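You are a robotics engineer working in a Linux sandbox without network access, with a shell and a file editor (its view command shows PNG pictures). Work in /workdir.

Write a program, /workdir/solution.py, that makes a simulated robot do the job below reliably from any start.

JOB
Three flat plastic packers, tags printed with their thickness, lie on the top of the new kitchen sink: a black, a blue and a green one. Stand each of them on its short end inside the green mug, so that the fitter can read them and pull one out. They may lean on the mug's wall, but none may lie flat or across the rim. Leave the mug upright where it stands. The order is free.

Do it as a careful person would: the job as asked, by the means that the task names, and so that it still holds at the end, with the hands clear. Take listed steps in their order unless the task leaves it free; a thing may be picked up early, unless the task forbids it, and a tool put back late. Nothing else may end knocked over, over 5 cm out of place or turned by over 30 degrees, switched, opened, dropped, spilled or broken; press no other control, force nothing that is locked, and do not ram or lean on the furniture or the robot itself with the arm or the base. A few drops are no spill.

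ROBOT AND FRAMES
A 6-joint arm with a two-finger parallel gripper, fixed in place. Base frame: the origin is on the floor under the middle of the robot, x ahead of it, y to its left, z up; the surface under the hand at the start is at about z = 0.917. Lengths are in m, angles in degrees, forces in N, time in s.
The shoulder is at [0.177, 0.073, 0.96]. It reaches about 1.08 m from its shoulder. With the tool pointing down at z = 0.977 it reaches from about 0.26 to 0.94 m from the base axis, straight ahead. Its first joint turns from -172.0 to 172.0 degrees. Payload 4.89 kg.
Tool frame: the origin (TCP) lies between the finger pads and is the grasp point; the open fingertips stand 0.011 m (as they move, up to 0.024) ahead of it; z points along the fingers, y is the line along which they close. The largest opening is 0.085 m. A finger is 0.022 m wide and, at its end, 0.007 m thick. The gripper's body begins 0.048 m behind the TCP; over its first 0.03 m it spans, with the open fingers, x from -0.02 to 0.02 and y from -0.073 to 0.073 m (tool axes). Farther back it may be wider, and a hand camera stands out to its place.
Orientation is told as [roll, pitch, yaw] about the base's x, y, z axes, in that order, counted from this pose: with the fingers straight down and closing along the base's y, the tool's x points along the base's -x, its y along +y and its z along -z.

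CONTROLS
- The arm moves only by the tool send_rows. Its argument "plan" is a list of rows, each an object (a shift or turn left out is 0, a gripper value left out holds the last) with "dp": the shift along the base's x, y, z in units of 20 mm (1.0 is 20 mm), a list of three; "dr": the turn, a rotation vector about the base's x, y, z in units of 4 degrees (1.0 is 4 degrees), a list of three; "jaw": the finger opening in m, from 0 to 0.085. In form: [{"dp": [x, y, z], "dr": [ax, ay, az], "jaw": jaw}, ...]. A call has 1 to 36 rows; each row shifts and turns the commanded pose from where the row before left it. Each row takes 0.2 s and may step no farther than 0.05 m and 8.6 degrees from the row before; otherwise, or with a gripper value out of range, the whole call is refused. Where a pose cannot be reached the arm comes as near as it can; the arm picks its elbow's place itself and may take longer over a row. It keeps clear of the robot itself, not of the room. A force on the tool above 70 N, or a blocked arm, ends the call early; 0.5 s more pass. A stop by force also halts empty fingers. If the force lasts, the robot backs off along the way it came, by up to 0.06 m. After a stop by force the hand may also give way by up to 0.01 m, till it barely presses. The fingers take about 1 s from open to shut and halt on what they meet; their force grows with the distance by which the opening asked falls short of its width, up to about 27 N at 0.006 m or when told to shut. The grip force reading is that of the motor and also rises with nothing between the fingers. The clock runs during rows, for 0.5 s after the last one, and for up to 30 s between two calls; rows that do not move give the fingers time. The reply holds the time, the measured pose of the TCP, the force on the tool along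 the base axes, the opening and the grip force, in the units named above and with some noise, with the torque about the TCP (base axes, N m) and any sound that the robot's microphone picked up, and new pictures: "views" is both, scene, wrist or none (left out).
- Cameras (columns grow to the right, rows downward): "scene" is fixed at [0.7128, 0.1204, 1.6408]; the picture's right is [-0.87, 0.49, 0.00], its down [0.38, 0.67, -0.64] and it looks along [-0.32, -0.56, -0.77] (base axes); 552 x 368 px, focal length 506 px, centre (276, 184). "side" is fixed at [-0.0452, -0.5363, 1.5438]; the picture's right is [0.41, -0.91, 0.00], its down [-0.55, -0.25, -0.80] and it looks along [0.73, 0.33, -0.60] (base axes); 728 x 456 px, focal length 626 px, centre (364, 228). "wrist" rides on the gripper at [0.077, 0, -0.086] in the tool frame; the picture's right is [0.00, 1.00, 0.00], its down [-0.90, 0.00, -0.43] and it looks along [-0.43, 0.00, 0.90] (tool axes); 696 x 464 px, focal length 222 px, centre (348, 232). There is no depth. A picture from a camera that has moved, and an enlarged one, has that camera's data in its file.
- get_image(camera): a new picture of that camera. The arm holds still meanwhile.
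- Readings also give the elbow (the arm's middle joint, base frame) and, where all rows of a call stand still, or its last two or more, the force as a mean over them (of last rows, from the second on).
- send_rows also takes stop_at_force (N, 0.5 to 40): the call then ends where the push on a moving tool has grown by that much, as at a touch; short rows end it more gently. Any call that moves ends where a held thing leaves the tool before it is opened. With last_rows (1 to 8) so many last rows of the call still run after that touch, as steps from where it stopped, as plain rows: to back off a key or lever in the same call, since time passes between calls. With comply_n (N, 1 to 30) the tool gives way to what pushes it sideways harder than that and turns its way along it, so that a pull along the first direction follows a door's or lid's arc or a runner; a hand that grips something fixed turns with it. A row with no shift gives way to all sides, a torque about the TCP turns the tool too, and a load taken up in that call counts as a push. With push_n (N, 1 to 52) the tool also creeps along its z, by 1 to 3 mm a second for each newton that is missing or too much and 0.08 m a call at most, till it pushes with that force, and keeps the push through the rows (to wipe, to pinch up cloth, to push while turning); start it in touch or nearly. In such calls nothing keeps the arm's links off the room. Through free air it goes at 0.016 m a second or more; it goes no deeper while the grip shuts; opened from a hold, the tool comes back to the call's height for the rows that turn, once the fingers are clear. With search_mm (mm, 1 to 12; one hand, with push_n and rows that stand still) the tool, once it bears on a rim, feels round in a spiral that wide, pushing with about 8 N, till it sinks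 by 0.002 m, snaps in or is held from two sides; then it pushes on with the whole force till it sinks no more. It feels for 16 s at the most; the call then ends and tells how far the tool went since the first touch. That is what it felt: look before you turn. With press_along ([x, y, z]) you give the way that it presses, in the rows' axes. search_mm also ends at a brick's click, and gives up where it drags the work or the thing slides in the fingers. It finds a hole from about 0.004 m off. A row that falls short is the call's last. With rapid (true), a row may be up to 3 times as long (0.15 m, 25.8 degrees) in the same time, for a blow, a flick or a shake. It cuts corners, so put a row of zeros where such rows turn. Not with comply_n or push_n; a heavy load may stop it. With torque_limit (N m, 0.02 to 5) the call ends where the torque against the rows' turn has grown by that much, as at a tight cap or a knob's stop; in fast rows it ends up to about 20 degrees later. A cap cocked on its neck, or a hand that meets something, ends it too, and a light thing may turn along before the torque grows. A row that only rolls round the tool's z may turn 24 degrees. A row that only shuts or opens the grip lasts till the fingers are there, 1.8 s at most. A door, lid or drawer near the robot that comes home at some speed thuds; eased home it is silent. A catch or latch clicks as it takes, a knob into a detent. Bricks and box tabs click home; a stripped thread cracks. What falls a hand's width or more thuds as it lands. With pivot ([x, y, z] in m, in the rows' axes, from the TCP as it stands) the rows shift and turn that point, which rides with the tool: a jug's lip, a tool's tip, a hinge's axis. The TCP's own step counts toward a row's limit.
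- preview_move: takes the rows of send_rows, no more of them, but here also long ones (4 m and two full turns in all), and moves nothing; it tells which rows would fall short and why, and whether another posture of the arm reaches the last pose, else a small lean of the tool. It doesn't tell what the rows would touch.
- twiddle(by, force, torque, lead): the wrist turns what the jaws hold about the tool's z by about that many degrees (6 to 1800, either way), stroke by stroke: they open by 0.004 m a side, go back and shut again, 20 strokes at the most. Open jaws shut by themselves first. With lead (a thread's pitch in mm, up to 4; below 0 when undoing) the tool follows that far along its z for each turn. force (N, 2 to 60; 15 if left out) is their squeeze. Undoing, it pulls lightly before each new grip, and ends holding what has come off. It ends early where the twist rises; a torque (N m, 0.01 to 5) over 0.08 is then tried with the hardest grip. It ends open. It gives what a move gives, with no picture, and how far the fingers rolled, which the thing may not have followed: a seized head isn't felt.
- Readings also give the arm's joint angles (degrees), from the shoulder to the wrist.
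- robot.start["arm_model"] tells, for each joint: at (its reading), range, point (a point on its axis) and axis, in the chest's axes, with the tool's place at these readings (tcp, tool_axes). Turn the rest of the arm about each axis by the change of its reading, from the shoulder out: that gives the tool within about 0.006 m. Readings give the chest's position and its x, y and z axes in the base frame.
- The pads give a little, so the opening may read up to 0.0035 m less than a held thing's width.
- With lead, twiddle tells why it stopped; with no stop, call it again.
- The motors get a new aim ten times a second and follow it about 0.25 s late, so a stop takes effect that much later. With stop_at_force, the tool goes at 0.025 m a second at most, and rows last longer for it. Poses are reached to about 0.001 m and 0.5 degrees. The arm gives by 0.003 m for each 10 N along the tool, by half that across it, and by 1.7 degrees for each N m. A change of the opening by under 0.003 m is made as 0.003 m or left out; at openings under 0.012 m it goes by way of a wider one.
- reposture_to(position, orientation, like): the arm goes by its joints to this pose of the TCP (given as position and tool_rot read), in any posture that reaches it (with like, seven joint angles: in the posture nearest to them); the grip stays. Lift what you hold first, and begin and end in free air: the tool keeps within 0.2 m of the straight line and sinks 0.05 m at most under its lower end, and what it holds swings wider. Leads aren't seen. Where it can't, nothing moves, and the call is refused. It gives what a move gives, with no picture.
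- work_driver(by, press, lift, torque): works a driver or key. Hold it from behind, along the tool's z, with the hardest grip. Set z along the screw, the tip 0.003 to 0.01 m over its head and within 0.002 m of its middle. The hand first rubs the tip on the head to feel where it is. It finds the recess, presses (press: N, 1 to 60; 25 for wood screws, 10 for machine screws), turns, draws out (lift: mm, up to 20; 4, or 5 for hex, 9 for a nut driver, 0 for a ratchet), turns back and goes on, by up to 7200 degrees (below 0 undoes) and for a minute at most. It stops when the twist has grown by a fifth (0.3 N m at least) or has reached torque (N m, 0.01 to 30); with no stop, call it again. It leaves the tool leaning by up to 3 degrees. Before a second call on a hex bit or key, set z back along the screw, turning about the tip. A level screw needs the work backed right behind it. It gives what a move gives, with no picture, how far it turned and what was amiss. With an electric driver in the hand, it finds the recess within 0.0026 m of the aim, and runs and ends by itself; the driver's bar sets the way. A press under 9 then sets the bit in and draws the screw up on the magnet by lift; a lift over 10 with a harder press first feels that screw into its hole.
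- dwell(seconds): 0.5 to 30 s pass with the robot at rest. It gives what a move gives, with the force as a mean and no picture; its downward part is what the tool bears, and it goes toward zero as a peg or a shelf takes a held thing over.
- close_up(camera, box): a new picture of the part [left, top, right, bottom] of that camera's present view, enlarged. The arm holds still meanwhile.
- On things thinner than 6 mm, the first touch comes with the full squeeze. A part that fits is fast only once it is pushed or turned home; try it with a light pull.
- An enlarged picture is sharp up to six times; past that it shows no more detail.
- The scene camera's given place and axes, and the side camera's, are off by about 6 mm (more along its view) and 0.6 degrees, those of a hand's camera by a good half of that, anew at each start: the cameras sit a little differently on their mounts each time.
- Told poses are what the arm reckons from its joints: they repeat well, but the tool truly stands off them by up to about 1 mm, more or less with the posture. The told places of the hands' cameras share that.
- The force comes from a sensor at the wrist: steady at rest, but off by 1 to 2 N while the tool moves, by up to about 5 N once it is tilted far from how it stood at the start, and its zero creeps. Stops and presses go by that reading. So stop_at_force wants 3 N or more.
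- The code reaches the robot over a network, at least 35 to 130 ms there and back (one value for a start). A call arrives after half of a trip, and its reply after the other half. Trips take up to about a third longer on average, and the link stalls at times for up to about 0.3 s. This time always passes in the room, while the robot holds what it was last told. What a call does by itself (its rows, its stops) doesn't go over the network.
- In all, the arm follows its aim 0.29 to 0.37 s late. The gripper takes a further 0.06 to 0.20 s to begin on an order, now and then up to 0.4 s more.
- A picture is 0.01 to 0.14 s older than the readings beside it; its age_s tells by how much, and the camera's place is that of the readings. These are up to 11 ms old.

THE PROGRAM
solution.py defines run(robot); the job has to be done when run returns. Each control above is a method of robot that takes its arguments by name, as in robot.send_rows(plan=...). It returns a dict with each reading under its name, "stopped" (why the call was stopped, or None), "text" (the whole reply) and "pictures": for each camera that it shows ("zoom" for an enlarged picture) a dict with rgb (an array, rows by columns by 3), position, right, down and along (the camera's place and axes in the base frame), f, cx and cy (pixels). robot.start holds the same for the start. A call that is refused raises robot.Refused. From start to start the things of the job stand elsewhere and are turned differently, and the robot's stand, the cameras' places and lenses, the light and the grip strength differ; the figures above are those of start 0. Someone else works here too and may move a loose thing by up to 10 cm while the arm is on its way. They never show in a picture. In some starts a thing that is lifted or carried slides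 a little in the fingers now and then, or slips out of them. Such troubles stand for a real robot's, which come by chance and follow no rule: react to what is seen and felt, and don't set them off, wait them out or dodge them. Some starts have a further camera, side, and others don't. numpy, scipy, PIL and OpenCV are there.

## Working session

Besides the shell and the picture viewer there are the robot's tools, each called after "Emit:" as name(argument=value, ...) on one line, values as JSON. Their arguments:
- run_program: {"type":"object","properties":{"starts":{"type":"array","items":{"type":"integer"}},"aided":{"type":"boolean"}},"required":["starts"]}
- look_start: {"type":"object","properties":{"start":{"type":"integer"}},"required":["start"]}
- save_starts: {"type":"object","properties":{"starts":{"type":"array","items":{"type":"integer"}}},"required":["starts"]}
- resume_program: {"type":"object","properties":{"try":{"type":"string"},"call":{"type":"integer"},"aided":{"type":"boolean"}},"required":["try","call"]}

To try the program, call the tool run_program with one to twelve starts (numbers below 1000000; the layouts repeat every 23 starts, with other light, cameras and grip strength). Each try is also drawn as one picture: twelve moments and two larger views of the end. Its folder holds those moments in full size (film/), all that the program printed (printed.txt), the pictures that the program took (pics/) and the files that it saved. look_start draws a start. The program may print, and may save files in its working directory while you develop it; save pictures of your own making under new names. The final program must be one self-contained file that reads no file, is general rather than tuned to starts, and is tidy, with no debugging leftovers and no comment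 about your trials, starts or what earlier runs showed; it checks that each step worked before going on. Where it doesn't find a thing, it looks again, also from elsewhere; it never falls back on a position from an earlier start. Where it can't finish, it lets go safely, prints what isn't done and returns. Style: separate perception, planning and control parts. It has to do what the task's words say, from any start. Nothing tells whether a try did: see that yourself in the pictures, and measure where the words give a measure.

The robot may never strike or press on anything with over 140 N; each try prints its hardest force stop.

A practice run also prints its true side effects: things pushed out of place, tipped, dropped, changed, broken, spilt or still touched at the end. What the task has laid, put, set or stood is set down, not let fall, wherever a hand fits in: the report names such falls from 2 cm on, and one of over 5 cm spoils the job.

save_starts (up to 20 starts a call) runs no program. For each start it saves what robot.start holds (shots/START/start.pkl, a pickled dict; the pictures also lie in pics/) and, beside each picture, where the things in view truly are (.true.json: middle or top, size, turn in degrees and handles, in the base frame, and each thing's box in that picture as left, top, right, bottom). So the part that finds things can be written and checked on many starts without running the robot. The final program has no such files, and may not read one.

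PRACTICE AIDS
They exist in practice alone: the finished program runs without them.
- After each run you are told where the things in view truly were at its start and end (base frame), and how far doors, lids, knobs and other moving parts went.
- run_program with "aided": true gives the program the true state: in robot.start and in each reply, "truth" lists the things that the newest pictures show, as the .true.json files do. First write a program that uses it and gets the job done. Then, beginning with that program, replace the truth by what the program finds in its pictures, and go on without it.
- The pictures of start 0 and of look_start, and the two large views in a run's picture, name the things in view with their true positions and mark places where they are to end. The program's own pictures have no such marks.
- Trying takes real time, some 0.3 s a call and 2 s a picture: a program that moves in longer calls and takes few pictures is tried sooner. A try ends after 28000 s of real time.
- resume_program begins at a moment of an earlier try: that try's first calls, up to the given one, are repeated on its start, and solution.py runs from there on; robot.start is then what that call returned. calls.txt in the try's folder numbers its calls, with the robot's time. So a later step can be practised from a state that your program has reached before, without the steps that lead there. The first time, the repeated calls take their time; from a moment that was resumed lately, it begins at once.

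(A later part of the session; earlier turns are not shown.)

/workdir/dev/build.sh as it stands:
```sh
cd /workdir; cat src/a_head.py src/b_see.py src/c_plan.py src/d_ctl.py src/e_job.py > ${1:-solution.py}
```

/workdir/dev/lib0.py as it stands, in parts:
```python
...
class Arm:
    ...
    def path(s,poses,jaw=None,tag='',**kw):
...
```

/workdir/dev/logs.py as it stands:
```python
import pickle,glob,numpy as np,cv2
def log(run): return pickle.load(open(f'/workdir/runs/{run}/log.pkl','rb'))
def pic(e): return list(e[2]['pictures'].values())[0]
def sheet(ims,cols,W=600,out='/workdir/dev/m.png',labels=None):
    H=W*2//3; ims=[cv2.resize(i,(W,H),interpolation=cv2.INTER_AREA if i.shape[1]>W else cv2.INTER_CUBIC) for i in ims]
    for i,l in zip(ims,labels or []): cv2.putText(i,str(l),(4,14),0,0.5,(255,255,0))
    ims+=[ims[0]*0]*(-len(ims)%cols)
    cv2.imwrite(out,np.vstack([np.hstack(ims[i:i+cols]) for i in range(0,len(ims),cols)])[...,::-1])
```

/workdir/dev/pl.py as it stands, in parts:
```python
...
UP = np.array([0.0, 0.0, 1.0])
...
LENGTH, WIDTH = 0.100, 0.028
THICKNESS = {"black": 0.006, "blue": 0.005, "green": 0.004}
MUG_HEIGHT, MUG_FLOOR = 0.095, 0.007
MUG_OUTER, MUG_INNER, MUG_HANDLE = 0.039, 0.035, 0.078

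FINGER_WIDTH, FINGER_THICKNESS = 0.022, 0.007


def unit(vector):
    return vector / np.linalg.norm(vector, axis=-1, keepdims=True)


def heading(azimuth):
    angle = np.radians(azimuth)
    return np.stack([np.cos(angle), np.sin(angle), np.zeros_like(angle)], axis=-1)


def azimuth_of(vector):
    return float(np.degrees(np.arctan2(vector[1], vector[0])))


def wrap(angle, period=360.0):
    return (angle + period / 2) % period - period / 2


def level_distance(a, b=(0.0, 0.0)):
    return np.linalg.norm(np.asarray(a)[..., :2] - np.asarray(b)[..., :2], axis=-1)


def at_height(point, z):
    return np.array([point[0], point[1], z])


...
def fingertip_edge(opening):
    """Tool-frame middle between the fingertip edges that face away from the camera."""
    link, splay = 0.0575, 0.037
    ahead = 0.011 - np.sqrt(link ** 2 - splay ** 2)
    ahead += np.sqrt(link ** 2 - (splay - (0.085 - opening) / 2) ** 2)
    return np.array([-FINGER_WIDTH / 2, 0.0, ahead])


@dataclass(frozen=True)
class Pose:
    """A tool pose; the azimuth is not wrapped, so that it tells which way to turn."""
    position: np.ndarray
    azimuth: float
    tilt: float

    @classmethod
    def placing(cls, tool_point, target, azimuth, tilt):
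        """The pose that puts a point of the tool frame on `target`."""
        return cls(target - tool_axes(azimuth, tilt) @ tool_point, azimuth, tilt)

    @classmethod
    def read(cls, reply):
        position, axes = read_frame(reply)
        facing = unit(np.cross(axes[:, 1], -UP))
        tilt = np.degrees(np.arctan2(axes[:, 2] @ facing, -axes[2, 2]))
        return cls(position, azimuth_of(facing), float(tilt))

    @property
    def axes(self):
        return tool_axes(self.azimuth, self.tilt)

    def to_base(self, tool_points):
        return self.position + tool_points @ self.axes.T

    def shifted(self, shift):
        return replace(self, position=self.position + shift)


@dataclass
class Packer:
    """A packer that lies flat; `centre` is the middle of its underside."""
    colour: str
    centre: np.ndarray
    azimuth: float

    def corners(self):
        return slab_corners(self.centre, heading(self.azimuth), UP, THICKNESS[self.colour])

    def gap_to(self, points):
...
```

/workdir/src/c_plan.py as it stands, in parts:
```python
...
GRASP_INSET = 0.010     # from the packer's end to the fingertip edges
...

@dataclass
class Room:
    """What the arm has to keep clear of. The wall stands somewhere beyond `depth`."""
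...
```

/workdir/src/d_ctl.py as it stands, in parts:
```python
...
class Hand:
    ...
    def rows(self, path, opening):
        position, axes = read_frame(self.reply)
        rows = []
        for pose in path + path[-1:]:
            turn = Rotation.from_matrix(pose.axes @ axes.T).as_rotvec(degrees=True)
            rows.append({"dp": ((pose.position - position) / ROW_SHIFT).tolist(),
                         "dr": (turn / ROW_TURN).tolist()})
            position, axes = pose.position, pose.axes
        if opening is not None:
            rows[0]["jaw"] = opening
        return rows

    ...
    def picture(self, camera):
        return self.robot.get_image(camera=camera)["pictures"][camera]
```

View /workdir/dev/m.png

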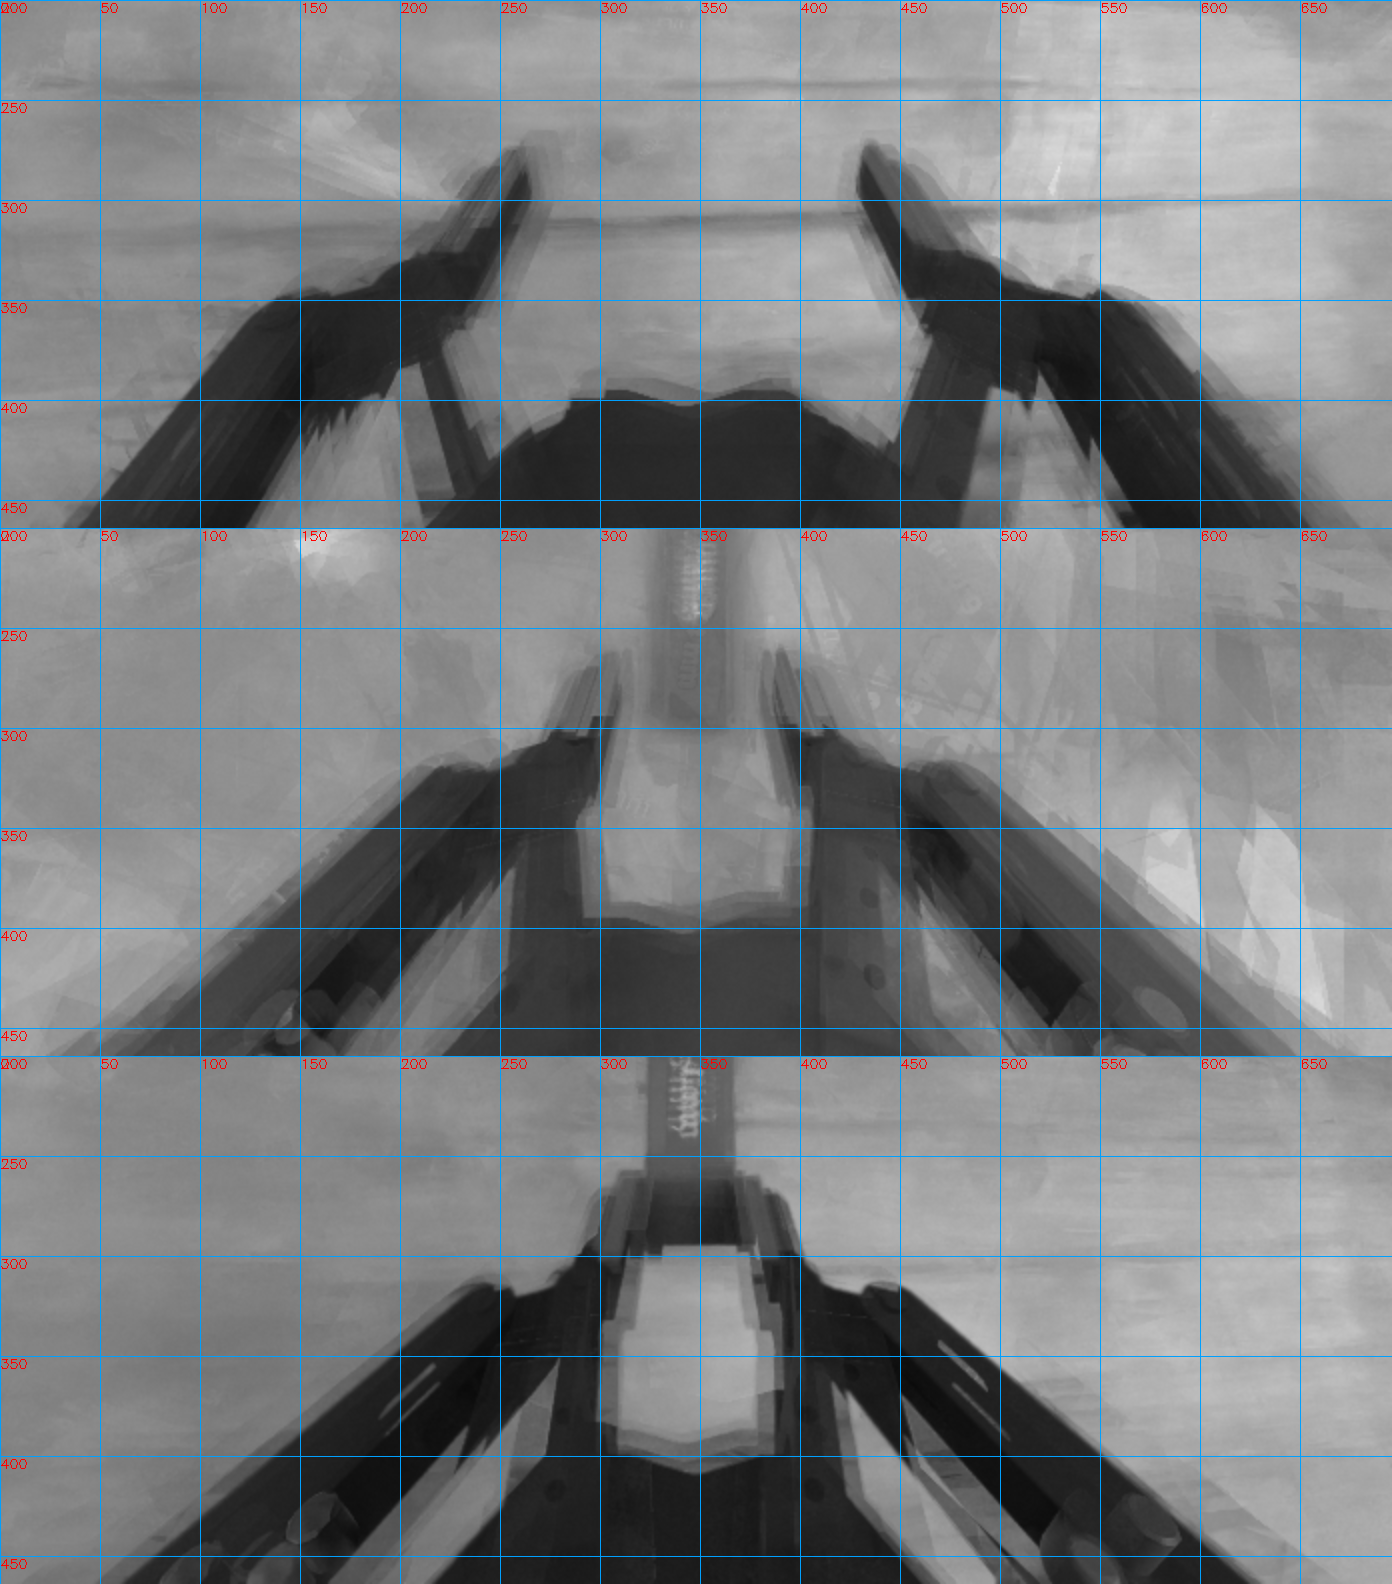

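```bash
cd /workdir; python3 - <<'E'
import re
s=open('src/a_head.py').read()
i=s.index('@dataclass\nclass Packer:')
s=s[:i]+'''@dataclass(frozen=True)
class Packer:
    """A packer that lies flat; `centre` is the middle of its underside."""
    colour: str
    centre: np.ndarray
    azimuth: float

    @property
    def axes(self):
        return np.column_stack([heading(self.azimuth), heading(self.azimuth + 90), UP])

    def changed(self, x, y, turn):
        return replace(self, centre=self.centre + [x, y, 0.0], azimuth=self.azimuth + turn)

    def differs(self, other, shift, turn):
        return (level_distance(self.centre, other.centre) > shift
                or abs(wrap(self.azimuth - other.azimuth, 180)) > turn)

    def gap_to(self, points):
        """Level distance of points from the packer's outline."""
        beyond = np.abs((points - self.centre) @ self.axes[:, :2]) - [LENGTH / 2, WIDTH / 2]
        return np.linalg.norm(np.maximum(beyond, 0), axis=-1)


@dataclass(frozen=True)
class Hold:
    """A packer in the hand, in the tool frame.

    `centre` is the middle of its underside. `angle` lies between the fingers and
    the packer's length, counted toward the camera.
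    """
    colour: str
    centre: np.ndarray
    angle: float

    @property
    def axes(self):
        sin, cos = np.sin(np.radians(self.angle)), np.cos(np.radians(self.angle))
        return np.array([[sin, 0.0, cos], [0.0, -1.0, 0.0], [cos, 0.0, -sin]])

    @property
    def foot(self):
        """The middle of the underside's free edge."""
        return self.centre + self.axes[:, 0] * LENGTH / 2

    def changed(self, slide, aside, rise, pivot):
        """The hold after the packer has shifted along its own axes and swung about the pinch."""
        lever = np.array([LENGTH / 2 - GRASP_INSET, 0.0, 0.0])
        pinch = self.centre + self.axes @ ([slide, aside, rise] - lever)
        swung = replace(self, angle=self.angle + pivot)
        return replace(swung, centre=pinch + swung.axes @ lever)

    def rim(self):
        """Points along the edges of the underside."""
        local = [[along, side * WIDTH / 2, 0.0] for side in (-1, 1)
                 for along in np.linspace(-LENGTH / 2, LENGTH / 2, 5)]
        return self.centre + np.array(local) @ self.axes.T


@dataclass(frozen=True)
class Mug:
    """The upright mug: the middle of its base, and the azimuths where its handle may be."""
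    centre: np.ndarray
    handle: np.ndarray = field(default_factory=lambda: np.arange(0.0, 360.0, 10.0))
    colour = "green"
    axes = np.eye(3)

    def changed(self, x, y):
        return replace(self, centre=self.centre + [x, y, 0.0])

    def differs(self, other, shift, turn=None):
        return level_distance(self.centre, other.centre) > shift
'''
s=s.replace("FINGER_WIDTH, FINGER_THICKNESS = 0.022, 0.007\n","FINGER_WIDTH, FINGER_THICKNESS = 0.022, 0.007\nFULL_OPENING = 0.085\nGRASP_INSET = 0.010     # from a packer's end to the fingertip edges\n")
s=s.replace("(0.085 - opening)","(FULL_OPENING - opening)")
open('src/a_head.py','w').write(s)
E
cat > src/b_see.py <<'E'


# =============================================================================
# Perception
# =============================================================================

# The gripper's right half in the wrist picture, in focal lengths from the centre.
GRIPPER_ON_PACKER = np.array([[0.00, 0.68], [0.14, 0.68], [0.12, 0.47], [0.09, 0.27], [0.09, 0.10],
                              [0.20, 0.10], [0.31, 0.31], [0.52, 0.34], [1.50, 1.06]])
GRIPPER_OPEN = np.array([[0.00, 0.68], [0.38, 0.68], [0.43, 0.61], [0.31, 0.31], [0.31, 0.13],
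                         [0.43, 0.13], [0.63, 0.38], [0.97, 0.47], [1.58, 1.06]])

# How far the wrist camera may sit from its told place (shift, then turn in radians).
MOUNT_SPREAD = np.array([0.003, 0.003, 0.004, 0.007, 0.007, 0.007])


@dataclass(frozen=True)
class Camera:
    position: np.ndarray
    axes: np.ndarray        # right, down, along
    focal: float
    centre: np.ndarray

    @classmethod
    def of(cls, picture):
        axes = unit(np.array([picture["right"], picture["down"], picture["along"]], float)).T
        centre = np.array([picture["cx"], picture["cy"]]) - 0.5
        return cls(np.array(picture["position"], float), axes, picture["f"], centre)

    def corrected(self, mount):
        return replace(self, position=self.position + self.axes @ mount[:3],
                       axes=self.axes @ Rotation.from_rotvec(mount[3:]).as_matrix())

    def in_frame(self, position, axes):
        return replace(self, position=(self.position - position) @ axes, axes=axes.T @ self.axes)

    def project(self, points):
        local = (points - self.position) @ self.axes
        return self.centre + self.focal * local[..., :2] / np.maximum(local[..., 2:], 1e-3)


class View:
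    """A picture with its camera. With an opening, the gripper's part of it is left out."""

    def __init__(self, picture, camera, opening=None):
        self.camera = camera
        self.rgb = cv2.GaussianBlur(np.asarray(picture["rgb"], np.float32), (0, 0), 0.7)
        self.clear = np.zeros(self.rgb.shape[:2], np.float32)
        self.clear[2:-2, 2:-2] = 1.0
        if opening is not None:
            part = (opening - WIDTH) / (FULL_OPENING - WIDTH)
            half = GRIPPER_ON_PACKER + part * (GRIPPER_OPEN - GRIPPER_ON_PACKER)
            polygon = camera.centre + camera.focal * np.vstack([half[::-1] * [-1, 1], half])
            cv2.fillPoly(self.clear, [np.round(polygon).astype(np.int32)], 0.0)

    @staticmethod
    def sample(image, pixels):
        grid = np.clip(pixels, -9, 9999).astype(np.float32).reshape(len(pixels), -1, 2)
        values = cv2.remap(image, grid, None, cv2.INTER_LINEAR)
        return values.reshape(pixels.shape[:-1] + image.shape[2:])

    def at(self, points):
        """The colours at points of the room, and whether each point is in clear view."""
        pixels = self.camera.project(points)
        return self.sample(self.rgb, pixels), self.sample(self.clear, pixels) > 0.99


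def likeness(rgb, colour):
    """A measure of the colour that is about 1 higher on the plastic than on pale ground."""
    red, green, blue = np.moveaxis(rgb, -1, 0)
    if colour == "black":
        return -np.log(np.maximum(np.maximum(red, green), blue) + 8)
    own, rest = (green, blue) if colour == "green" else (blue, green)
    return np.clip((own - np.maximum(red, rest)) / (own + 12) / 0.28, 0, 1)


def otherness(rgb, colour, shade):
    """How far colours are from all shades of a thing; linear where two colours blend."""
    if colour == "black":
        return rgb.max(-1)
    return np.linalg.norm(np.cross(rgb, unit(shade)), axis=-1)


# --- Rough search -----------------------------------------------------------

def level_grid(middle, radius, cell):
    steps = np.arange(-round(radius / cell), round(radius / cell) + 1) * cell
    x, y = np.meshgrid(steps, steps)
    return middle + np.stack([x, y, np.zeros_like(x)], axis=-1)


def peaks(score, spacing, least, count=3):
    """Rows and columns of the highest local maxima."""
    tops = np.argwhere((score == ndimage.maximum_filter(score, spacing)) & (score > least))
    return [tuple(top) for top in sorted(tops, key=lambda top: -score[tuple(top)])[:count]]


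def bar_score(measure, clear):
    """How well a packer, laid along the rows of a map with 2 mm cells, stands out at each cell."""
    def zone(x, y, size):
        total, share = (np.roll(cv2.blur(layer, size), (-y, -x), (0, 1))
                        for layer in (measure, clear))
        return np.where(share > 0.7, total / np.maximum(share, 0.7), np.nan)

    contrasts = [zone(x, side * 4, (15, 5)) - zone(x, side * 11, (15, 3))
                 for x in (-16, 0, 16) for side in (-1, 1)]
    contrasts += 2 * [zone(end * 22, 0, (5, 11)) - zone(end * 29, 0, (3, 11)) for end in (-1, 1)]
    contrasts = np.clip(contrasts, -1, 1.1)
    return np.nansum(contrasts, 0) / (np.isfinite(contrasts).sum(0) + 2)


def packer_candidates(view, colour, middle, radius):
    """Rough places for a packer within `radius` of `middle`, with scores, the best first."""
    grid = level_grid(middle, radius + LENGTH * 0.7, 0.002)
    rgb, clear = view.at(grid + THICKNESS[colour] / 2 * UP)
    layers = np.dstack([likeness(rgb, colour) * clear, clear]).astype(np.float32)
    size, azimuths, scores = grid.shape[:2], np.arange(0, 180, 7.5), []
    for azimuth in azimuths:
        turn = cv2.getRotationMatrix2D((size[0] // 2, size[1] // 2), azimuth, 1.0)
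        score = bar_score(*cv2.split(cv2.warpAffine(layers, turn, size)))
        scores.append(cv2.warpAffine(score, turn, size, flags=cv2.WARP_INVERSE_MAP | cv2.INTER_LINEAR))
    best = np.max(scores, 0) * (level_distance(grid, middle) < radius)
    return [(Packer(colour, grid[top], azimuths[np.argmax([score[top] for score in scores])]), best[top])
            for top in peaks(best, 21, 0.3)]


def mug_candidates(view, middle, radius):
    """Rough places for the mug: green all over the near wall, and none around that."""
    grid = level_grid(middle, radius, 0.005)
    toward = view.camera.position - grid
    facing = np.degrees(np.arctan2(toward[..., 1], toward[..., 0]))

    def greenness(spots):
        points = np.stack([grid + reach * heading(facing + turn) + height * UP
                           for turn, reach, height in spots], axis=2)
        rgb, clear = view.at(points)
        return (likeness(rgb, "green") * clear).sum(-1), clear.sum(-1)

    wall, on_wall = greenness([(turn, MUG_OUTER, height) for turn in (-55, -25, 0, 25, 55)
                               for height in (0.012, 0.035, 0.06, 0.085)])
    outside = MUG_OUTER + 0.011
    around, on_around = greenness(
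        [(turn, outside, height) for turn in (-80, 80) for height in (0.02, 0.05, 0.08)]
        + [(turn, reach, height) for turn in (-35, 0, 35)
           for reach, height in ((outside, 0.0), (MUG_OUTER / 2, MUG_HEIGHT))])
    score = wall / (on_wall + 3) - 0.7 * around / (on_around + 1)
    score *= level_distance(toward) > 0.45 * toward[..., 2]
    return [(Mug(grid[top]), score[top]) for top in peaks(score, 11, 0.4)]


# --- Fitting outlines -------------------------------------------------------

@dataclass
class Outline:
    """Points on a thing's silhouette, in its own frame, and the edges found for them."""
    points: np.ndarray
    parts: np.ndarray       # which side of the silhouette each point is on
    pixels: np.ndarray
    normals: np.ndarray
    found: np.ndarray

    def misfit(self, camera, thing):
        """Pixels by which the thing would stand out beyond each found edge."""
        model = camera.project(thing.centre + self.points @ thing.axes.T)
        return ((model - self.pixels) * self.normals).sum(1)[self.found]

    def support(self, camera, thing):
        """The parts of the points whose edge lies where the thing's does."""
        return self.parts[self.found][np.abs(self.misfit(camera, thing)) < 1.5]


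def silhouette(thing, camera):
    """Rows of (part, point, tangent, a point inside) on what the camera sees of the thing's colour."""
    eye = (camera.position - thing.centre) @ thing.axes
    rows = []
    if isinstance(thing, Mug):
        facing = azimuth_of(eye)
        span = np.degrees(np.arccos(min(1.0, MUG_OUTER / level_distance(eye))))
        for part, side in enumerate((-1, 1)):
            rows += [(part, MUG_OUTER * heading(facing + side * span) + height * UP, UP,
                      MUG_OUTER * heading(facing) + height * UP)
                     for height in np.linspace(0.012, MUG_HEIGHT - 0.006, 12)]
        for part, height in ((2, MUG_HEIGHT), (3, 0.0)):
            for turn in facing + span * np.linspace(-0.75, 0.75, 14):
                wall = MUG_OUTER * heading(turn)
                rows.append((part, wall + height * UP, heading(turn + 90), wall + MUG_HEIGHT / 2 * UP))
    else:
        sides = ((0, LENGTH, WIDTH, 8), (180, LENGTH, WIDTH, 8), (90, WIDTH, LENGTH, 16),
                 (270, WIDTH, LENGTH, 16))
        for part, (azimuth, across, along, count) in enumerate(sides):
            outward, tangent = heading(azimuth), heading(azimuth + 90)
            height = 0.0 if eye @ outward > across / 2 else THICKNESS[thing.colour]
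            rows += [(part, outward * across / 2 + tangent * step + height * UP, tangent, height * UP)
                     for step in np.linspace(0.004 - along / 2, along / 2 - 0.004, count)]
    return [np.array(column) for column in zip(*rows)]


def trace(view, thing, reach):
    """Look for the thing's edges within `reach` pixels of where they are expected."""
    parts, points, tangents, inside = silhouette(thing, view.camera)
    here, ahead, inner = (view.camera.project(thing.centre + local @ thing.axes.T)
                          for local in (points, points + 0.001 * tangents, inside))
    normals = unit((ahead - here)[:, ::-1] * [1, -1] + 1e-9)
    normals *= np.sign(((here - inner) * normals).sum(1, keepdims=True))

    step, width = 0.5, 8
    offsets = np.arange(-reach - 2, reach + 2.01, step)
    pixels = here[:, None] + offsets[:, None] * normals[:, None]
    clear = view.sample(view.clear, pixels[:, len(offsets) // 2 - 6:][:, :13]).min(1) > 0.99
    rgb = view.sample(view.rgb, pixels)
    shade = np.median(view.sample(view.rgb, here + 0.25 * (inner - here))[clear], 0) if clear.any() else UP
    profile = otherness(rgb, thing.colour, shade + 1.0)

    low, high = profile[:, :-width], profile[:, width:]
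    rise = (high - low) / (low + 0.15 * shade.max() + 4)
    rise *= view.sample(view.clear, pixels)[:, width:] > 0.99
    first, rows = rise.argmax(1), np.arange(len(points))
    for _ in range(2):
        window = profile[rows[:, None], first[:, None] + np.arange(width + 1)]
        slopes = np.maximum(np.diff(window), 0) ** 2
        middle = first + (slopes * (np.arange(width) + 0.5)).sum(1) / (slopes.sum(1) + 1e-6)
        first = np.clip(np.round(middle - width / 2).astype(int), 0, low.shape[1] - 1)
    edges = here + (offsets[0] + middle * step)[:, None] * normals
    found = rise.max(1) > 0.3
    return Outline(points[clear], parts[clear], edges[clear], normals[clear], found[clear])


def fit(view, guess, spread, slack):
    """Adjust a guess, good to `slack` metres, to the edges in view. Gives it with its outline."""
    spread = np.array(spread)
    change = np.zeros(len(spread))
    reach = view.camera.focal * slack / np.linalg.norm(guess.centre - view.camera.position)
    for pixels in (max(reach, 3.0), max(reach / 2, 3.0), 2.5):
        outline = trace(view, guess.changed(*change * spread), round(2 * pixels) / 2)
        change = least_squares(
            lambda c: np.append(outline.misfit(view.camera, guess.changed(*c * spread)), c),
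            change, loss="soft_l1", f_scale=0.7, max_nfev=12).x
    return guess.changed(*change * spread), outline
E
cat > dev/mk.sh <<'E'
cd /workdir; cat src/a_head.py src/b_see.py src/c_plan.py src/d_ctl.py > dev/pl.py
E
sh dev/mk.sh
cat > dev/t_see.py <<'E'
import sys,time,os; sys.path.insert(0,'/workdir/dev')
from logs import *
from pl import *
COL={'six':'black','five':'blue','four':'green'}
def truth_of(e):
    T={}
    for t in e[2].get('truth') or []:
        if 'packer' in t['name']:
            c=COL[t['name'].split()[0]]; T[c]=(Packer(c,np.array(t['centre'])-THICKNESS[c]/2*UP,t['yaw']),t.get('tilt'))
        if t['name']=='mug2': T['mug']=(Mug(at_height(t['top'],0.917)),0)
    return T
RUNS=[r for r in sorted(os.listdir('/workdir/runs')) if r[:3] in('004','005')]
if __name__=='__main__':
  for r in RUNS[:int(sys.argv[1])]:
    L=log(r)
    for e in L:
        if not e[0].startswith(('survey',)): continue
        p=pic(e); v=View(p,Camera.of(p),e[1]['gripper_width']); T=truth_of(e); out=[]
        mid=np.array([0.58,-0.38,0.917]); t0=time.time()
        for c in ('black','blue','green','mug'):
            C=mug_candidates(v,mid,0.35) if c=='mug' else packer_candidates(v,c,mid,0.3)
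            o=c+('' if c in T else '?')+':'
            for g,s in C:
                f,ol=fit(v,g,[0.01,0.01]+([] if c=='mug' else [10]),0.008)
                sup=ol.support(v.camera,f)
                err=level_distance(f.centre,T[c][0].centre)*1e3 if c in T else -1
                o+=' [%.2f %d/%d e%.0f]'%(s,len(sup),len(ol.points),err)
            out.append(o)
        print(r[4:],'%.1fs'%(time.time()-t0),' '.join(out))
E
python3 dev/t_see.py 13
```

```text
start0 1.4s black: [0.87 48/48 e6] [0.76 21/48 e198] [0.57 20/48 e121] blue: [0.78 48/48 e5] [0.39 22/48 e387] green: [0.81 48/48 e4] [0.45 21/48 e378] [0.38 20/48 e264] mug: [0.87 46/52 e8] [0.49 28/52 e18]
start0 1.3s black: [0.89 48/48 e5] [0.80 17/48 e207] [0.69 12/26 e255] blue: [0.76 48/48 e5] [0.59 13/15 e400] green: [0.75 36/36 e7] [0.45 7/13 e49] [0.40 13/48 e301] mug: [0.82 41/52 e9] [0.46 0/36 e230]
start0 1.3s black: [0.87 46/46 e5] [0.86 18/35 e214] [0.73 11/30 e174] blue: [0.76 48/48 e6] [0.37 14/36 e55] [0.36 13/44 e48] green: [0.82 48/48 e5] [0.50 11/48 e291] [0.41 5/48 e232] mug: [0.83 42/51 e3]
start10 1.3s black: [0.74 19/48 e289] [0.72 48/48 e4] [0.58 12/48 e320] blue: [0.77 48/48 e1] green: [0.81 48/48 e5] [0.37 23/48 e333] [0.36 20/48 e331] mug: [0.86 51/52 e9]
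start10 1.2s black: [0.74 28/34 e4] [0.73 11/19 e358] [0.73 13/19 e357] blue: [0.76 40/48 e6] green: [0.81 40/48 e8] [0.50 13/48 e381] [0.40 22/48 e360] mug: [0.84 36/51 e11]
start10 1.3s black: [0.82 17/32 e303] [0.79 40/48 e8] [0.66 9/18 e320] blue: [0.76 40/48 e3] green: [0.81 40/48 e5] [0.50 12/36 e340] [0.43 6/22 e291] mug: [0.77 21/24 e12] [0.43 6/52 e299]
start11 1.3s black: [0.88 48/48 e7] [0.74 19/48 e137] [0.55 17/48 e176] blue: [0.81 48/48 e8] [0.44 4/39 e55] [0.42 21/25 e425] green: [0.81 48/48 e7] [0.41 21/37 e421] [0.39 25/48 e422] mug: [0.86 42/52 e8]
start11 1.3s black: [0.91 48/48 e7] [0.78 19/48 e134] [0.64 14/32 e395] blue: [0.82 48/48 e7] [0.50 13/40 e57] [0.32 17/40 e37] green: [0.80 48/48 e10] [0.50 20/48 e343] [0.39 15/48 e294] mug: [0.86 28/50 e10]
start11 1.2s black: [0.90 48/48 e6] [0.73 18/23 e152] [0.73 17/23 e152] blue: [0.82 40/48 e7] [0.31 5/48 e47] green: [0.79 48/48 e3] [0.47 9/23 e339] [0.47 12/28 e49] mug: [0.79 20/27 e5] [0.43 6/40 e278]
start12 1.3s black: [0.79 39/39 e10] [0.76 20/48 e214] [0.57 20/48 e123] blue: [0.78 48/48 e11] [0.40 20/28 e279] [0.39 15/28 e74] green: [0.79 48/48 e8] [0.41 23/48 e284] [0.38 21/48 e289] mug: [0.84 30/52 e9] [0.48 20/36 e19]
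start12 1.3s black: [0.85 40/48 e6] [0.78 23/25 e339] [0.77 9/31 e259] blue: [0.81 48/48 e8] [0.51 13/34 e41] [0.46 7/48 e252] green: [0.78 47/47 e6] [0.51 14/48 e337] [0.43 15/23 e59] mug: [0.76 33/52 e6]
start12 1.3s black: [0.81 48/48 e8] [0.79 16/48 e225] [0.77 16/39 e176] blue: [0.81 47/48 e6] [0.45 5/6 e226] [0.43 0/7 e242] green: [0.80 43/48 e7] [0.51 16/48 e347] [0.39 15/48 e298] mug: [0.85 33/52 e8]
start13 1.2s black: [0.84 48/48 e2] [0.73 23/48 e235] [0.50 26/48 e317] blue: [0.80 48/48 e4] [0.41 23/37 e415] [0.36 22/48 e397] green: [0.82 48/48 e4] [0.48 28/48 e411] [0.39 19/48 e281] mug: [0.87 45/52 e5] [0.40 7/52 e253]
start13 1.3s black: [0.82 36/38 e6] [0.75 15/38 e241] [0.70 13/26 e249] blue: [0.80 48/48 e6] [0.59 11/15 e396] [0.59 10/13 e433] green: [0.82 48/48 e5] [0.52 13/48 e324] [0.48 12/26 e54] mug: [0.85 24/52 e5] [0.50 1/44 e279]
start13 1.3s black: [0.81 32/36 e3] [0.75 16/23 e252] [0.69 14/35 e197] blue: [0.80 48/48 e2] [0.54 10/15 e376] [0.50 10/16 e429] green: [0.82 48/48 e4] [0.51 18/48 e320] [0.42 5/10 e342] mug: [0.84 33/49 e2]
start14 1.3s black: [0.89 48/48 e2] [0.73 20/48 e217] [0.55 8/16 e286] blue: [0.37 48/48 e1] green: [0.78 48/48 e2] [0.38 20/48 e370] [0.37 20/48 e368] mug: [0.87 51/52 e4]
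start14 1.3s black: [0.88 48/48 e2] [0.84 14/48 e229] [0.73 13/23 e277] blue: [0.36 48/48 e2] [0.32 6/22 e340] green: [0.72 48/48 e0] [0.44 15/48 e372] [0.40 8/17 e464] mug: [0.83 26/30 e9]
start14 1.2s black: [0.90 45/45 e1] [0.82 18/29 e230] [0.65 13/18 e51] blue: [0.35 48/48 e1] green: [0.66 48/48 e3] [0.50 8/25 e331] [0.45 10/32 e458] mug: [0.81 30/32 e5] [0.81 30/32 e5]
start2 1.3s black: [0.76 48/48 e4] [0.74 22/48 e176] [0.55 11/48 e205] blue: [0.56 48/48 e4] [0.48 10/13 e427] [0.35 20/48 e386] green: [0.76 48/48 e4] [0.37 20/48 e350] [0.36 24/48 e478] mug: [0.87 44/52 e8] [0.47 11/51 e67]
start2 1.3s black: [0.85 48/48 e3] [0.79 14/48 e180] [0.69 13/25 e237] blue: [0.56 48/48 e4] [0.31 17/39 e53] green: [0.76 42/42 e5] [0.59 12/16 e53] [0.50 14/42 e384] mug: [0.86 31/48 e6] [0.41 1/36 e337]
start2 1.3s black: [0.79 18/25 e190] [0.74 32/32 e1] [0.69 15/36 e118] blue: [0.57 48/48 e3] [0.52 8/11 e355] green: [0.76 48/48 e3] [0.50 8/48 e414] [0.44 14/48 e308] mug: [0.79 31/52 e3]
start3 1.3s black: [0.88 48/48 e3] [0.74 20/48 e165] [0.54 16/48 e193] blue: [0.82 48/48 e5] [0.33 24/48 e378] [0.31 16/38 e378] green: [0.79 48/48 e2] [0.52 10/15 e320] [0.49 19/38 e325] mug: [0.75 23/25 e6]
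start3 1.3s black: [0.89 39/48 e4] [0.79 12/28 e172] [0.66 10/23 e176] blue: [0.81 40/48 e5] [0.32 0/40 e53] green: [0.77 44/44 e2] [0.56 3/31 e51] [0.46 5/13 e412] mug: [0.83 21/29 e4] [0.45 6/43 e315]
start3 1.2s black: [0.90 40/48 e4] [0.66 7/25 e181] [0.66 15/28 e170] blue: [0.81 40/48 e5] [0.38 1/41 e55] [0.36 0/36 e44] green: [0.80 42/48 e5] [0.31 0/38 e54] mug:
start4 1.3s black: [0.87 48/48 e2] [0.74 23/48 e115] [0.46 31/48 e501] blue: [0.78 48/48 e3] [0.37 21/32 e366] [0.33 0/33 e49] green: [0.76 48/48 e2] [0.49 13/29 e54] [0.48 30/48 e356] mug: [0.85 42/52 e6]
start4 1.3s black: [0.83 46/48 e3] [0.75 11/35 e122] [0.72 12/26 e483] blue: [0.77 48/48 e3] green: [0.79 48/48 e4] [0.52 12/48 e269] [0.39 15/48 e205] mug: [0.84 33/52 e3] [0.43 6/52 e225]
start4 1.3s black: [0.81 40/48 e3] [0.73 14/26 e130] [0.73 14/25 e129] blue: [0.78 48/48 e3] [0.58 13/19 e333] [0.53 10/18 e377] green: [0.79 48/48 e2] [0.51 9/48 e286] [0.46 10/15 e245] mug: [0.78 22/52 e3]
start6 1.2s black: [0.85 48/48 e2] [0.75 20/48 e223] [0.53 7/48 e272] blue: [0.74 48/48 e2] green: [0.82 48/48 e4] [0.37 20/48 e357] [0.37 20/48 e354] mug: [0.87 51/52 e8]
start6 1.2s black: [0.86 43/48 e7] [0.76 10/25 e232] [0.71 11/26 e167] blue: [0.73 47/48 e2] [0.35 16/37 e64] [0.31 10/43 e42] green: [0.82 40/48 e5] [0.43 15/48 e358] [0.39 15/48 e360] mug: [0.82 27/30 e14]
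start6 1.3s black: [0.84 35/42 e3] [0.78 16/27 e236] [0.64 13/35 e166] blue: [0.72 40/48 e5] [0.33 10/45 e56] green: [0.78 47/48 e3] [0.50 6/25 e319] [0.40 8/48 e361] mug: [0.79 26/32 e11] [0.43 9/29 e49] [0.43 8/28 e62]
start7 1.3s black: [0.76 18/48 e388] [0.68 48/48 e4] [0.57 19/48 e307] blue: [0.67 48/48 e3] [0.39 17/43 e350] [0.33 21/48 e352] green: [0.82 48/48 e4] [0.60 18/25 e265] [0.58 19/26 e346] mug: [0.62 20/20 e5] [0.62 20/20 e5] [0.62 19/20 e5]
start7 1.3s black: [0.76 47/48 e5] [0.73 11/25 e294] [0.73 9/22 e299] blue: [0.68 48/48 e2] [0.48 14/25 e368] [0.33 3/37 e61] green: [0.82 47/48 e3] [0.47 11/44 e270] [0.45 12/32 e246] mug: [0.80 34/40 e7]
start7 1.2s black: [0.80 16/33 e365] [0.79 17/48 e407] [0.78 48/48 e2] blue: [0.67 48/48 e4] green: [0.77 48/48 e5] [0.50 15/48 e288] [0.44 19/48 e276] mug: [0.84 37/41 e2]
start8 1.1s black: [0.88 48/48 e7] [0.75 21/48 e275] [0.55 17/48 e205] blue: [0.80 48/48 e7] [0.52 12/16 e393] green: [0.81 48/48 e7] [0.42 19/48 e392] [0.37 20/48 e393] mug: [0.87 47/52 e5]
start8 1.2s black: [0.88 48/48 e8] [0.60 24/48 e367] [0.46 7/15 e232] blue: [0.79 48/48 e6] [0.39 16/27 e59] green: [0.81 48/48 e6] [0.44 7/38 e397] [0.40 8/21 e459] mug: [0.82 25/25 e12] [0.47 1/52 e400]
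start8 1.2s black: [0.79 17/33 e289] [0.73 17/23 e210] [0.73 17/23 e210] blue: [0.80 48/48 e7] green: [0.81 48/48 e8] [0.50 7/24 e358] [0.39 16/48 e398] mug: [0.77 27/31 e3] [0.77 27/31 e3] [0.47 1/52 e395]
start9 1.1s black: [0.89 48/48 e3] [0.75 18/48 e156] [0.52 13/39 e170] blue: [0.68 48/48 e2] green: [0.81 48/48 e1] [0.37 19/48 e232] [0.37 19/48 e245] mug: [0.86 50/52 e11]
start9 1.1s black: [0.91 43/48 e1] [0.81 16/48 e166] [0.61 13/29 e216] blue: [0.68 38/44 e1] [0.39 8/21 e67] green: [0.83 34/48 e2] [0.42 9/33 e208] [0.39 6/16 e282] mug: [0.81 36/40 e9]
start9 1.1s black: [0.91 40/48 e4] [0.73 19/30 e172] [0.73 15/30 e172] blue: [0.69 40/48 e4] green: [0.82 41/48 e2] [0.45 13/48 e295] [0.41 14/33 e50] mug: [0.87 36/52 e12] [0.87 36/52 e12] [0.48 6/45 e237]
```

```bash
cd /workdir; cat > dev/t_cal.py <<'E'
import sys; sys.path.insert(0,'/workdir/dev')
from t_see import *
def sight(v,g):
    f,ol=fit(v,g,[0.01,0.01]+([] if isinstance(g,Mug) else [10]),0.012)
    return fit(v,f,[0.01,0.01]+([] if isinstance(g,Mug) else [10]),0.002)
def bundle(S,things,usemug=True):
    names=[n for n in things if usemug or n!='mug']
    def unpack(x):
        return x[:6]*MOUNT_SPREAD,x[6]*0.001,x[7]*0.3,{n:replace(t:=things[n].changed(*(x[8+3*i:11+3*i]*[0.01,0.01,10])[:2 if n=='mug' else 3]),centre=t.centre+x[6]*0.001*UP) for i,n in enumerate(names)}
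    def res(x):
        m,dz,b,T=unpack(x)
        return np.concatenate([ol.misfit(cam.corrected(m),T[n])+b for n,cam,ol in S if n in T]+[x*0.7])
    r=least_squares(res,np.zeros(8+3*len(names)),loss='soft_l1',f_scale=0.5)
    return unpack(r.x),r.fun
if __name__=='__main__':
  for r in RUNS:
    L=log(r); S=[]; things={}
    for e in L[:3]:
        p=pic(e); v=View(p,Camera.of(p),e[1]['gripper_width']); T=truth_of(e)
        for c in T:
            f,ol=sight(v,T[c][0])
            if len(ol.support(v.camera,f))>20: S.append((c,v.camera,ol)); things[c]=f
    T={}; [T.update(truth_of(e)) for e in L[:3]]
    for um in (False,):
        (m,dz,b,F),res=bundle(S,things,um)
        print(r[4:],'mount',(m[:3]*1e3).round(1),np.degrees(m[3:]).round(2),'dz %.1f b %.2f rms %.2f'%(dz*1e3,b,np.median(abs(res))*1.48),[((F[c].centre-T[c][0].centre)[:2]*1e3).round(1).tolist() for c in F])
    o=''
    for e in L:
        if e[0].startswith(('survey','hover','near','entry','after')):
            p=pic(e); v=View(p,Camera.of(p).corrected(m),e[1]['gripper_width']); T=truth_of(e)
            c=e[0].split()[-1] if e[0][0] in 'hn' else 'mug'
            if c not in T: continue
            f,ol=sight(v,T[c][0]); d=(f.centre-T[c][0].centre)*1e3
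            u=unit(at_height(v.camera.position-f.centre,0)) if c=='mug' else heading(Pose.read(e[1]).azimuth)
            o+=' %s(%.1f %.1f%s %d/%d)'%(e[0][0],d@u,np.cross(u,d)[2],'' if c=='mug' else ' %.1fd'%(f.azimuth-T[c][0].azimuth),len(ol.support(v.camera,f)),len(ol.points))
    print('   ',o)
E
python3 dev/t_cal.py; cd dev; python3 -c "
from logs import *
sheet([pic(log('005_start%d'%n)[i])['rgb'] for n in (14,2,7) for i in (0,1,7)],3)"
```

```text
start0 mount [5.  1.2 2.6] [ 0.22  0.13 -0.17] dz -0.2 b -0.32 rms 0.25 [[0.2, 1.0], [0.7, 0.5], [0.9, 0.1]]
     s(-3.8 -1.3 42/52) s(-1.2 -1.2 22/52) s(-0.5 -1.4 22/51) h(-1.0 -0.8 0.2d 41/48) n(0.4 -0.8 0.1d 44/44) e(-3.3 -0.7 27/38) a(-4.3 -0.9 24/46) h(0.3 -0.4 0.0d 48/48) n(0.6 -0.6 0.1d 44/44) e(-3.1 -0.6 25/38) a(-4.3 -0.9 18/47) h(1.3 0.1 0.4d 47/48) n(1.4 0.1 0.3d 39/44) e(-3.0 -0.9 26/38) a(-4.1 -0.6 26/45)
start10 mount [-0.1  4.1  7. ] [ 0.27 -0.13  0.05] dz 1.4 b -0.14 rms 0.19 [[0.8, -0.7], [-0.2, -0.9], [-0.3, -0.8]]
     s(-7.6 0.2 49/52) s(-4.4 0.4 39/51) s(-6.1 0.0 21/24) h(-1.1 1.1 -0.2d 48/48) n(-1.3 1.3 -0.1d 48/48) e(-1.2 -0.5 28/35) a(-1.2 -0.4 31/40) h(-0.1 0.7 0.1d 48/48) n(-0.1 0.6 0.1d 48/48) e(-1.1 -0.4 29/34) a(-1.6 -0.2 34/40) h(-0.0 0.0 0.2d 48/48) n(0.0 0.0 0.1d 47/47) e(-0.9 -0.3 28/34) a(-1.4 -0.3 32/40)
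start11 mount [ 5.7  1.5 -4.3] [ 0.23  0.25 -0.09] dz 0.3 b -0.17 rms 0.15 [[0.9, -0.2], [0.9, -0.4], [1.7, -1.0]]
     s(-6.1 -1.3 48/52) s(-4.0 -1.8 30/51) s(-4.1 -1.7 23/27) h(-2.3 2.7 0.7d 44/48) h(-0.5 -0.3 0.7d 46/48) n(-0.8 -0.3 0.8d 41/44) e(-3.8 0.1 29/38)
start12 mount [-4.1  6.5 -2.8] [ 0.13 -0.11  0.09] dz 0.4 b -0.12 rms 0.15 [[0.2, 0.5], [-0.3, 0.4], [0.2, 0.3]]
     s(-4.6 -0.3 39/52) s(-2.4 -0.0 41/52) s(-2.4 0.0 43/52) h(0.1 0.1 0.4d 48/48) n(0.2 0.2 0.3d 44/44) e(-2.2 -0.6 30/38) a(-3.1 -0.7 32/44) h(0.3 0.4 0.1d 48/48) n(0.1 0.6 0.1d 44/44) e(-1.9 -0.5 29/38) a(-3.1 -0.5 31/46) h(0.9 0.1 0.6d 47/48) n(0.6 -0.1 0.3d 43/44) e(-2.2 -0.6 31/38) a(-3.5 -0.7 32/47)
start13 mount [ 2.2 -4.2 -1. ] [-0.16 -0.1   0.38] dz -1.3 b -0.48 rms 0.23 [[-0.1, 2.1], [1.3, 1.4], [0.7, 0.6]]
     s(-0.0 -0.8 42/52) s(2.5 -1.0 24/52) s(2.8 -0.9 16/49) h(1.8 1.1 -0.3d 40/48) n(2.0 0.8 -0.4d 40/48) e(-2.0 -1.1 29/38) a(-5.2 -1.1 32/52) h(-0.9 -1.9 0.2d 40/48) n(1.4 -1.6 0.1d 38/48) e(-1.9 -1.2 27/38) a(-5.1 -1.4 32/52) h(-0.5 1.2 -1.8d 24/48) n(-0.1 0.4 -0.5d 27/48) e(-1.8 -1.2 26/38) a(-5.5 -1.5 27/52)
start14 mount [ 1.6 -1.6  2.6] [-0.36 -0.06 -0.09] dz -0.2 b -0.32 rms 0.19 [[-0.2, -0.0], [0.7, 0.2], [0.0, 0.6]]
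     s(-4.7 -0.0 51/52) s(-5.0 -0.0 28/30) s(-4.1 -0.1 25/32) h(0.8 0.0 0.1d 48/48) n(0.7 0.1 0.1d 48/48) e(-2.4 -0.3 31/38) a(-2.9 -0.5 29/44) h(-0.2 -0.4 -0.1d 48/48) n(0.1 -0.4 -0.1d 48/48) e(-2.5 -0.3 31/38)
start2 mount [ 1.8 -0.7 -3.3] [ 0.19  0.13 -0.19] dz 0.2 b -0.39 rms 0.18 [[0.8, 0.1], [0.9, 0.0], [0.9, 0.1]]
     s(-5.7 -0.1 47/52) s(-3.3 -0.5 29/48) s(-2.3 -0.5 33/52) h(1.3 -0.3 -0.3d 48/48) n(1.1 -0.3 -0.4d 48/48) e(-1.8 0.2 30/38) a(-4.3 -0.1 32/52) h(-0.7 0.7 0.1d 48/48) n(-0.6 0.5 0.4d 48/48) e(-2.1 0.2 31/38) a(-3.1 -0.1 27/48) h(0.4 0.3 0.2d 48/48) n(0.6 0.3 0.2d 46/48) e(-1.9 0.0 31/38) a(-4.4 -0.0 31/52)
start3 mount [-4.6  0.4 -5.9] [-0.09  0.24  0.  ] dz 0.0 b -0.17 rms 0.13 [[0.4, 0.3], [1.1, -0.0], [0.3, -0.2]]
     s(-3.6 0.2 25/25) s(-4.2 -0.7 26/29) s(0.0 -0.0 0/0) h(1.1 0.3 -0.3d 47/48) h(-0.5 -0.6 -0.3d 47/48) n(-0.5 -0.4 -0.4d 47/48) e(-1.8 0.1 28/38) a(-4.5 -0.1 32/52) h(0.0 -0.8 0.1d 48/48) n(0.2 -0.8 0.1d 46/46) e(-1.7 -0.2 27/38) a(-4.4 -0.0 32/52) h(-0.1 -0.5 0.1d 47/48) n(-0.3 -0.6 0.2d 39/44) e(-2.1 0.1 28/38) a(-4.5 0.1 33/52)
start4 mount [-2.6 -1.9 -1.2] [0.01 0.07 0.55] dz -0.2 b -0.22 rms 0.15 [[-0.5, 0.1], [-0.8, -0.2], [-0.4, 0.3]]
     s(-2.6 1.5 42/52) s(-0.6 1.6 33/52) s(-1.1 1.5 27/52) h(0.9 0.3 -0.4d 48/48) n(0.7 0.2 -0.5d 48/48) e(-1.8 -0.3 29/38) a(-1.7 -0.2 30/46) h(0.9 0.3 0.1d 48/48) n(0.5 0.4 0.2d 48/48) e(-1.7 -0.4 29/38) a(-1.9 -0.1 31/46) h(0.5 -0.3 -0.1d 48/48) n(0.6 0.0 -0.7d 38/48) e(-1.5 -0.3 28/38) a(-2.1 -0.1 30/48)
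start6 mount [1.5 0.9 7.4] [-0.21 -0.1   0.06] dz 0.3 b -0.21 rms 0.20 [[0.7, -1.2], [0.6, -0.3], [1.0, -1.3]]
     s(-6.8 -0.1 51/52) s(-6.9 -0.0 27/29) s(-5.5 -0.2 21/32) h(1.0 -0.6 0.1d 48/48) h(0.6 -0.4 0.0d 48/48) n(0.6 -0.4 0.1d 48/48) e(-3.0 0.7 29/38)
start7 mount [1.3 0.  3.7] [-0.36  0.19 -0.1 ] dz 0.2 b -0.12 rms 0.22 [[0.5, 1.0], [-0.1, 0.7], [0.0, -0.1]]
     s(-4.8 -0.5 20/20) s(-1.5 -0.6 29/40) s(-2.5 -0.1 28/40) h(0.1 -0.0 -0.5d 26/26) h(-0.3 -0.1 -0.4d 45/48) n(-0.2 -0.1 -0.4d 45/48) e(-1.5 -0.6 29/37) a(-1.7 -0.6 31/42) h(-0.5 -0.6 -0.2d 48/48) n(-0.6 -0.8 -0.2d 48/48) e(-1.1 -0.6 31/38) a(-1.5 -0.7 32/44) h(-0.6 0.5 0.4d 48/48) n(-0.6 0.4 0.5d 48/48) e(-1.1 -0.6 28/38) a(-1.6 -0.5 32/42)
start8 mount [3.  5.2 3.8] [ 0.04 -0.05 -0.15] dz 0.8 b -0.19 rms 0.14 [[-0.7, -0.4], [-0.2, 0.3], [-0.6, 0.2]]
     s(-6.3 0.4 48/52) s(-6.0 0.6 23/25) s(-4.3 0.9 24/31) h(-0.6 -0.3 0.3d 35/35) h(-0.9 0.1 0.4d 46/48) n(-0.8 -0.0 0.4d 45/48) e(-6.6 0.7 29/30)
start9 mount [-0.1  0.4  5.9] [-0.09 -0.2  -0.18] dz 1.7 b -0.17 rms 0.16 [[1.2, 0.3], [1.3, -0.6], [1.3, -0.4]]
     s(-8.6 -1.6 50/52) s(-5.9 -0.6 38/40) s(-4.2 -1.4 45/51) h(-0.2 0.0 -0.2d 36/36) h(0.4 0.2 -0.2d 48/48) n(0.5 0.2 -0.2d 48/48) e(-1.9 -0.1 29/38)
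```

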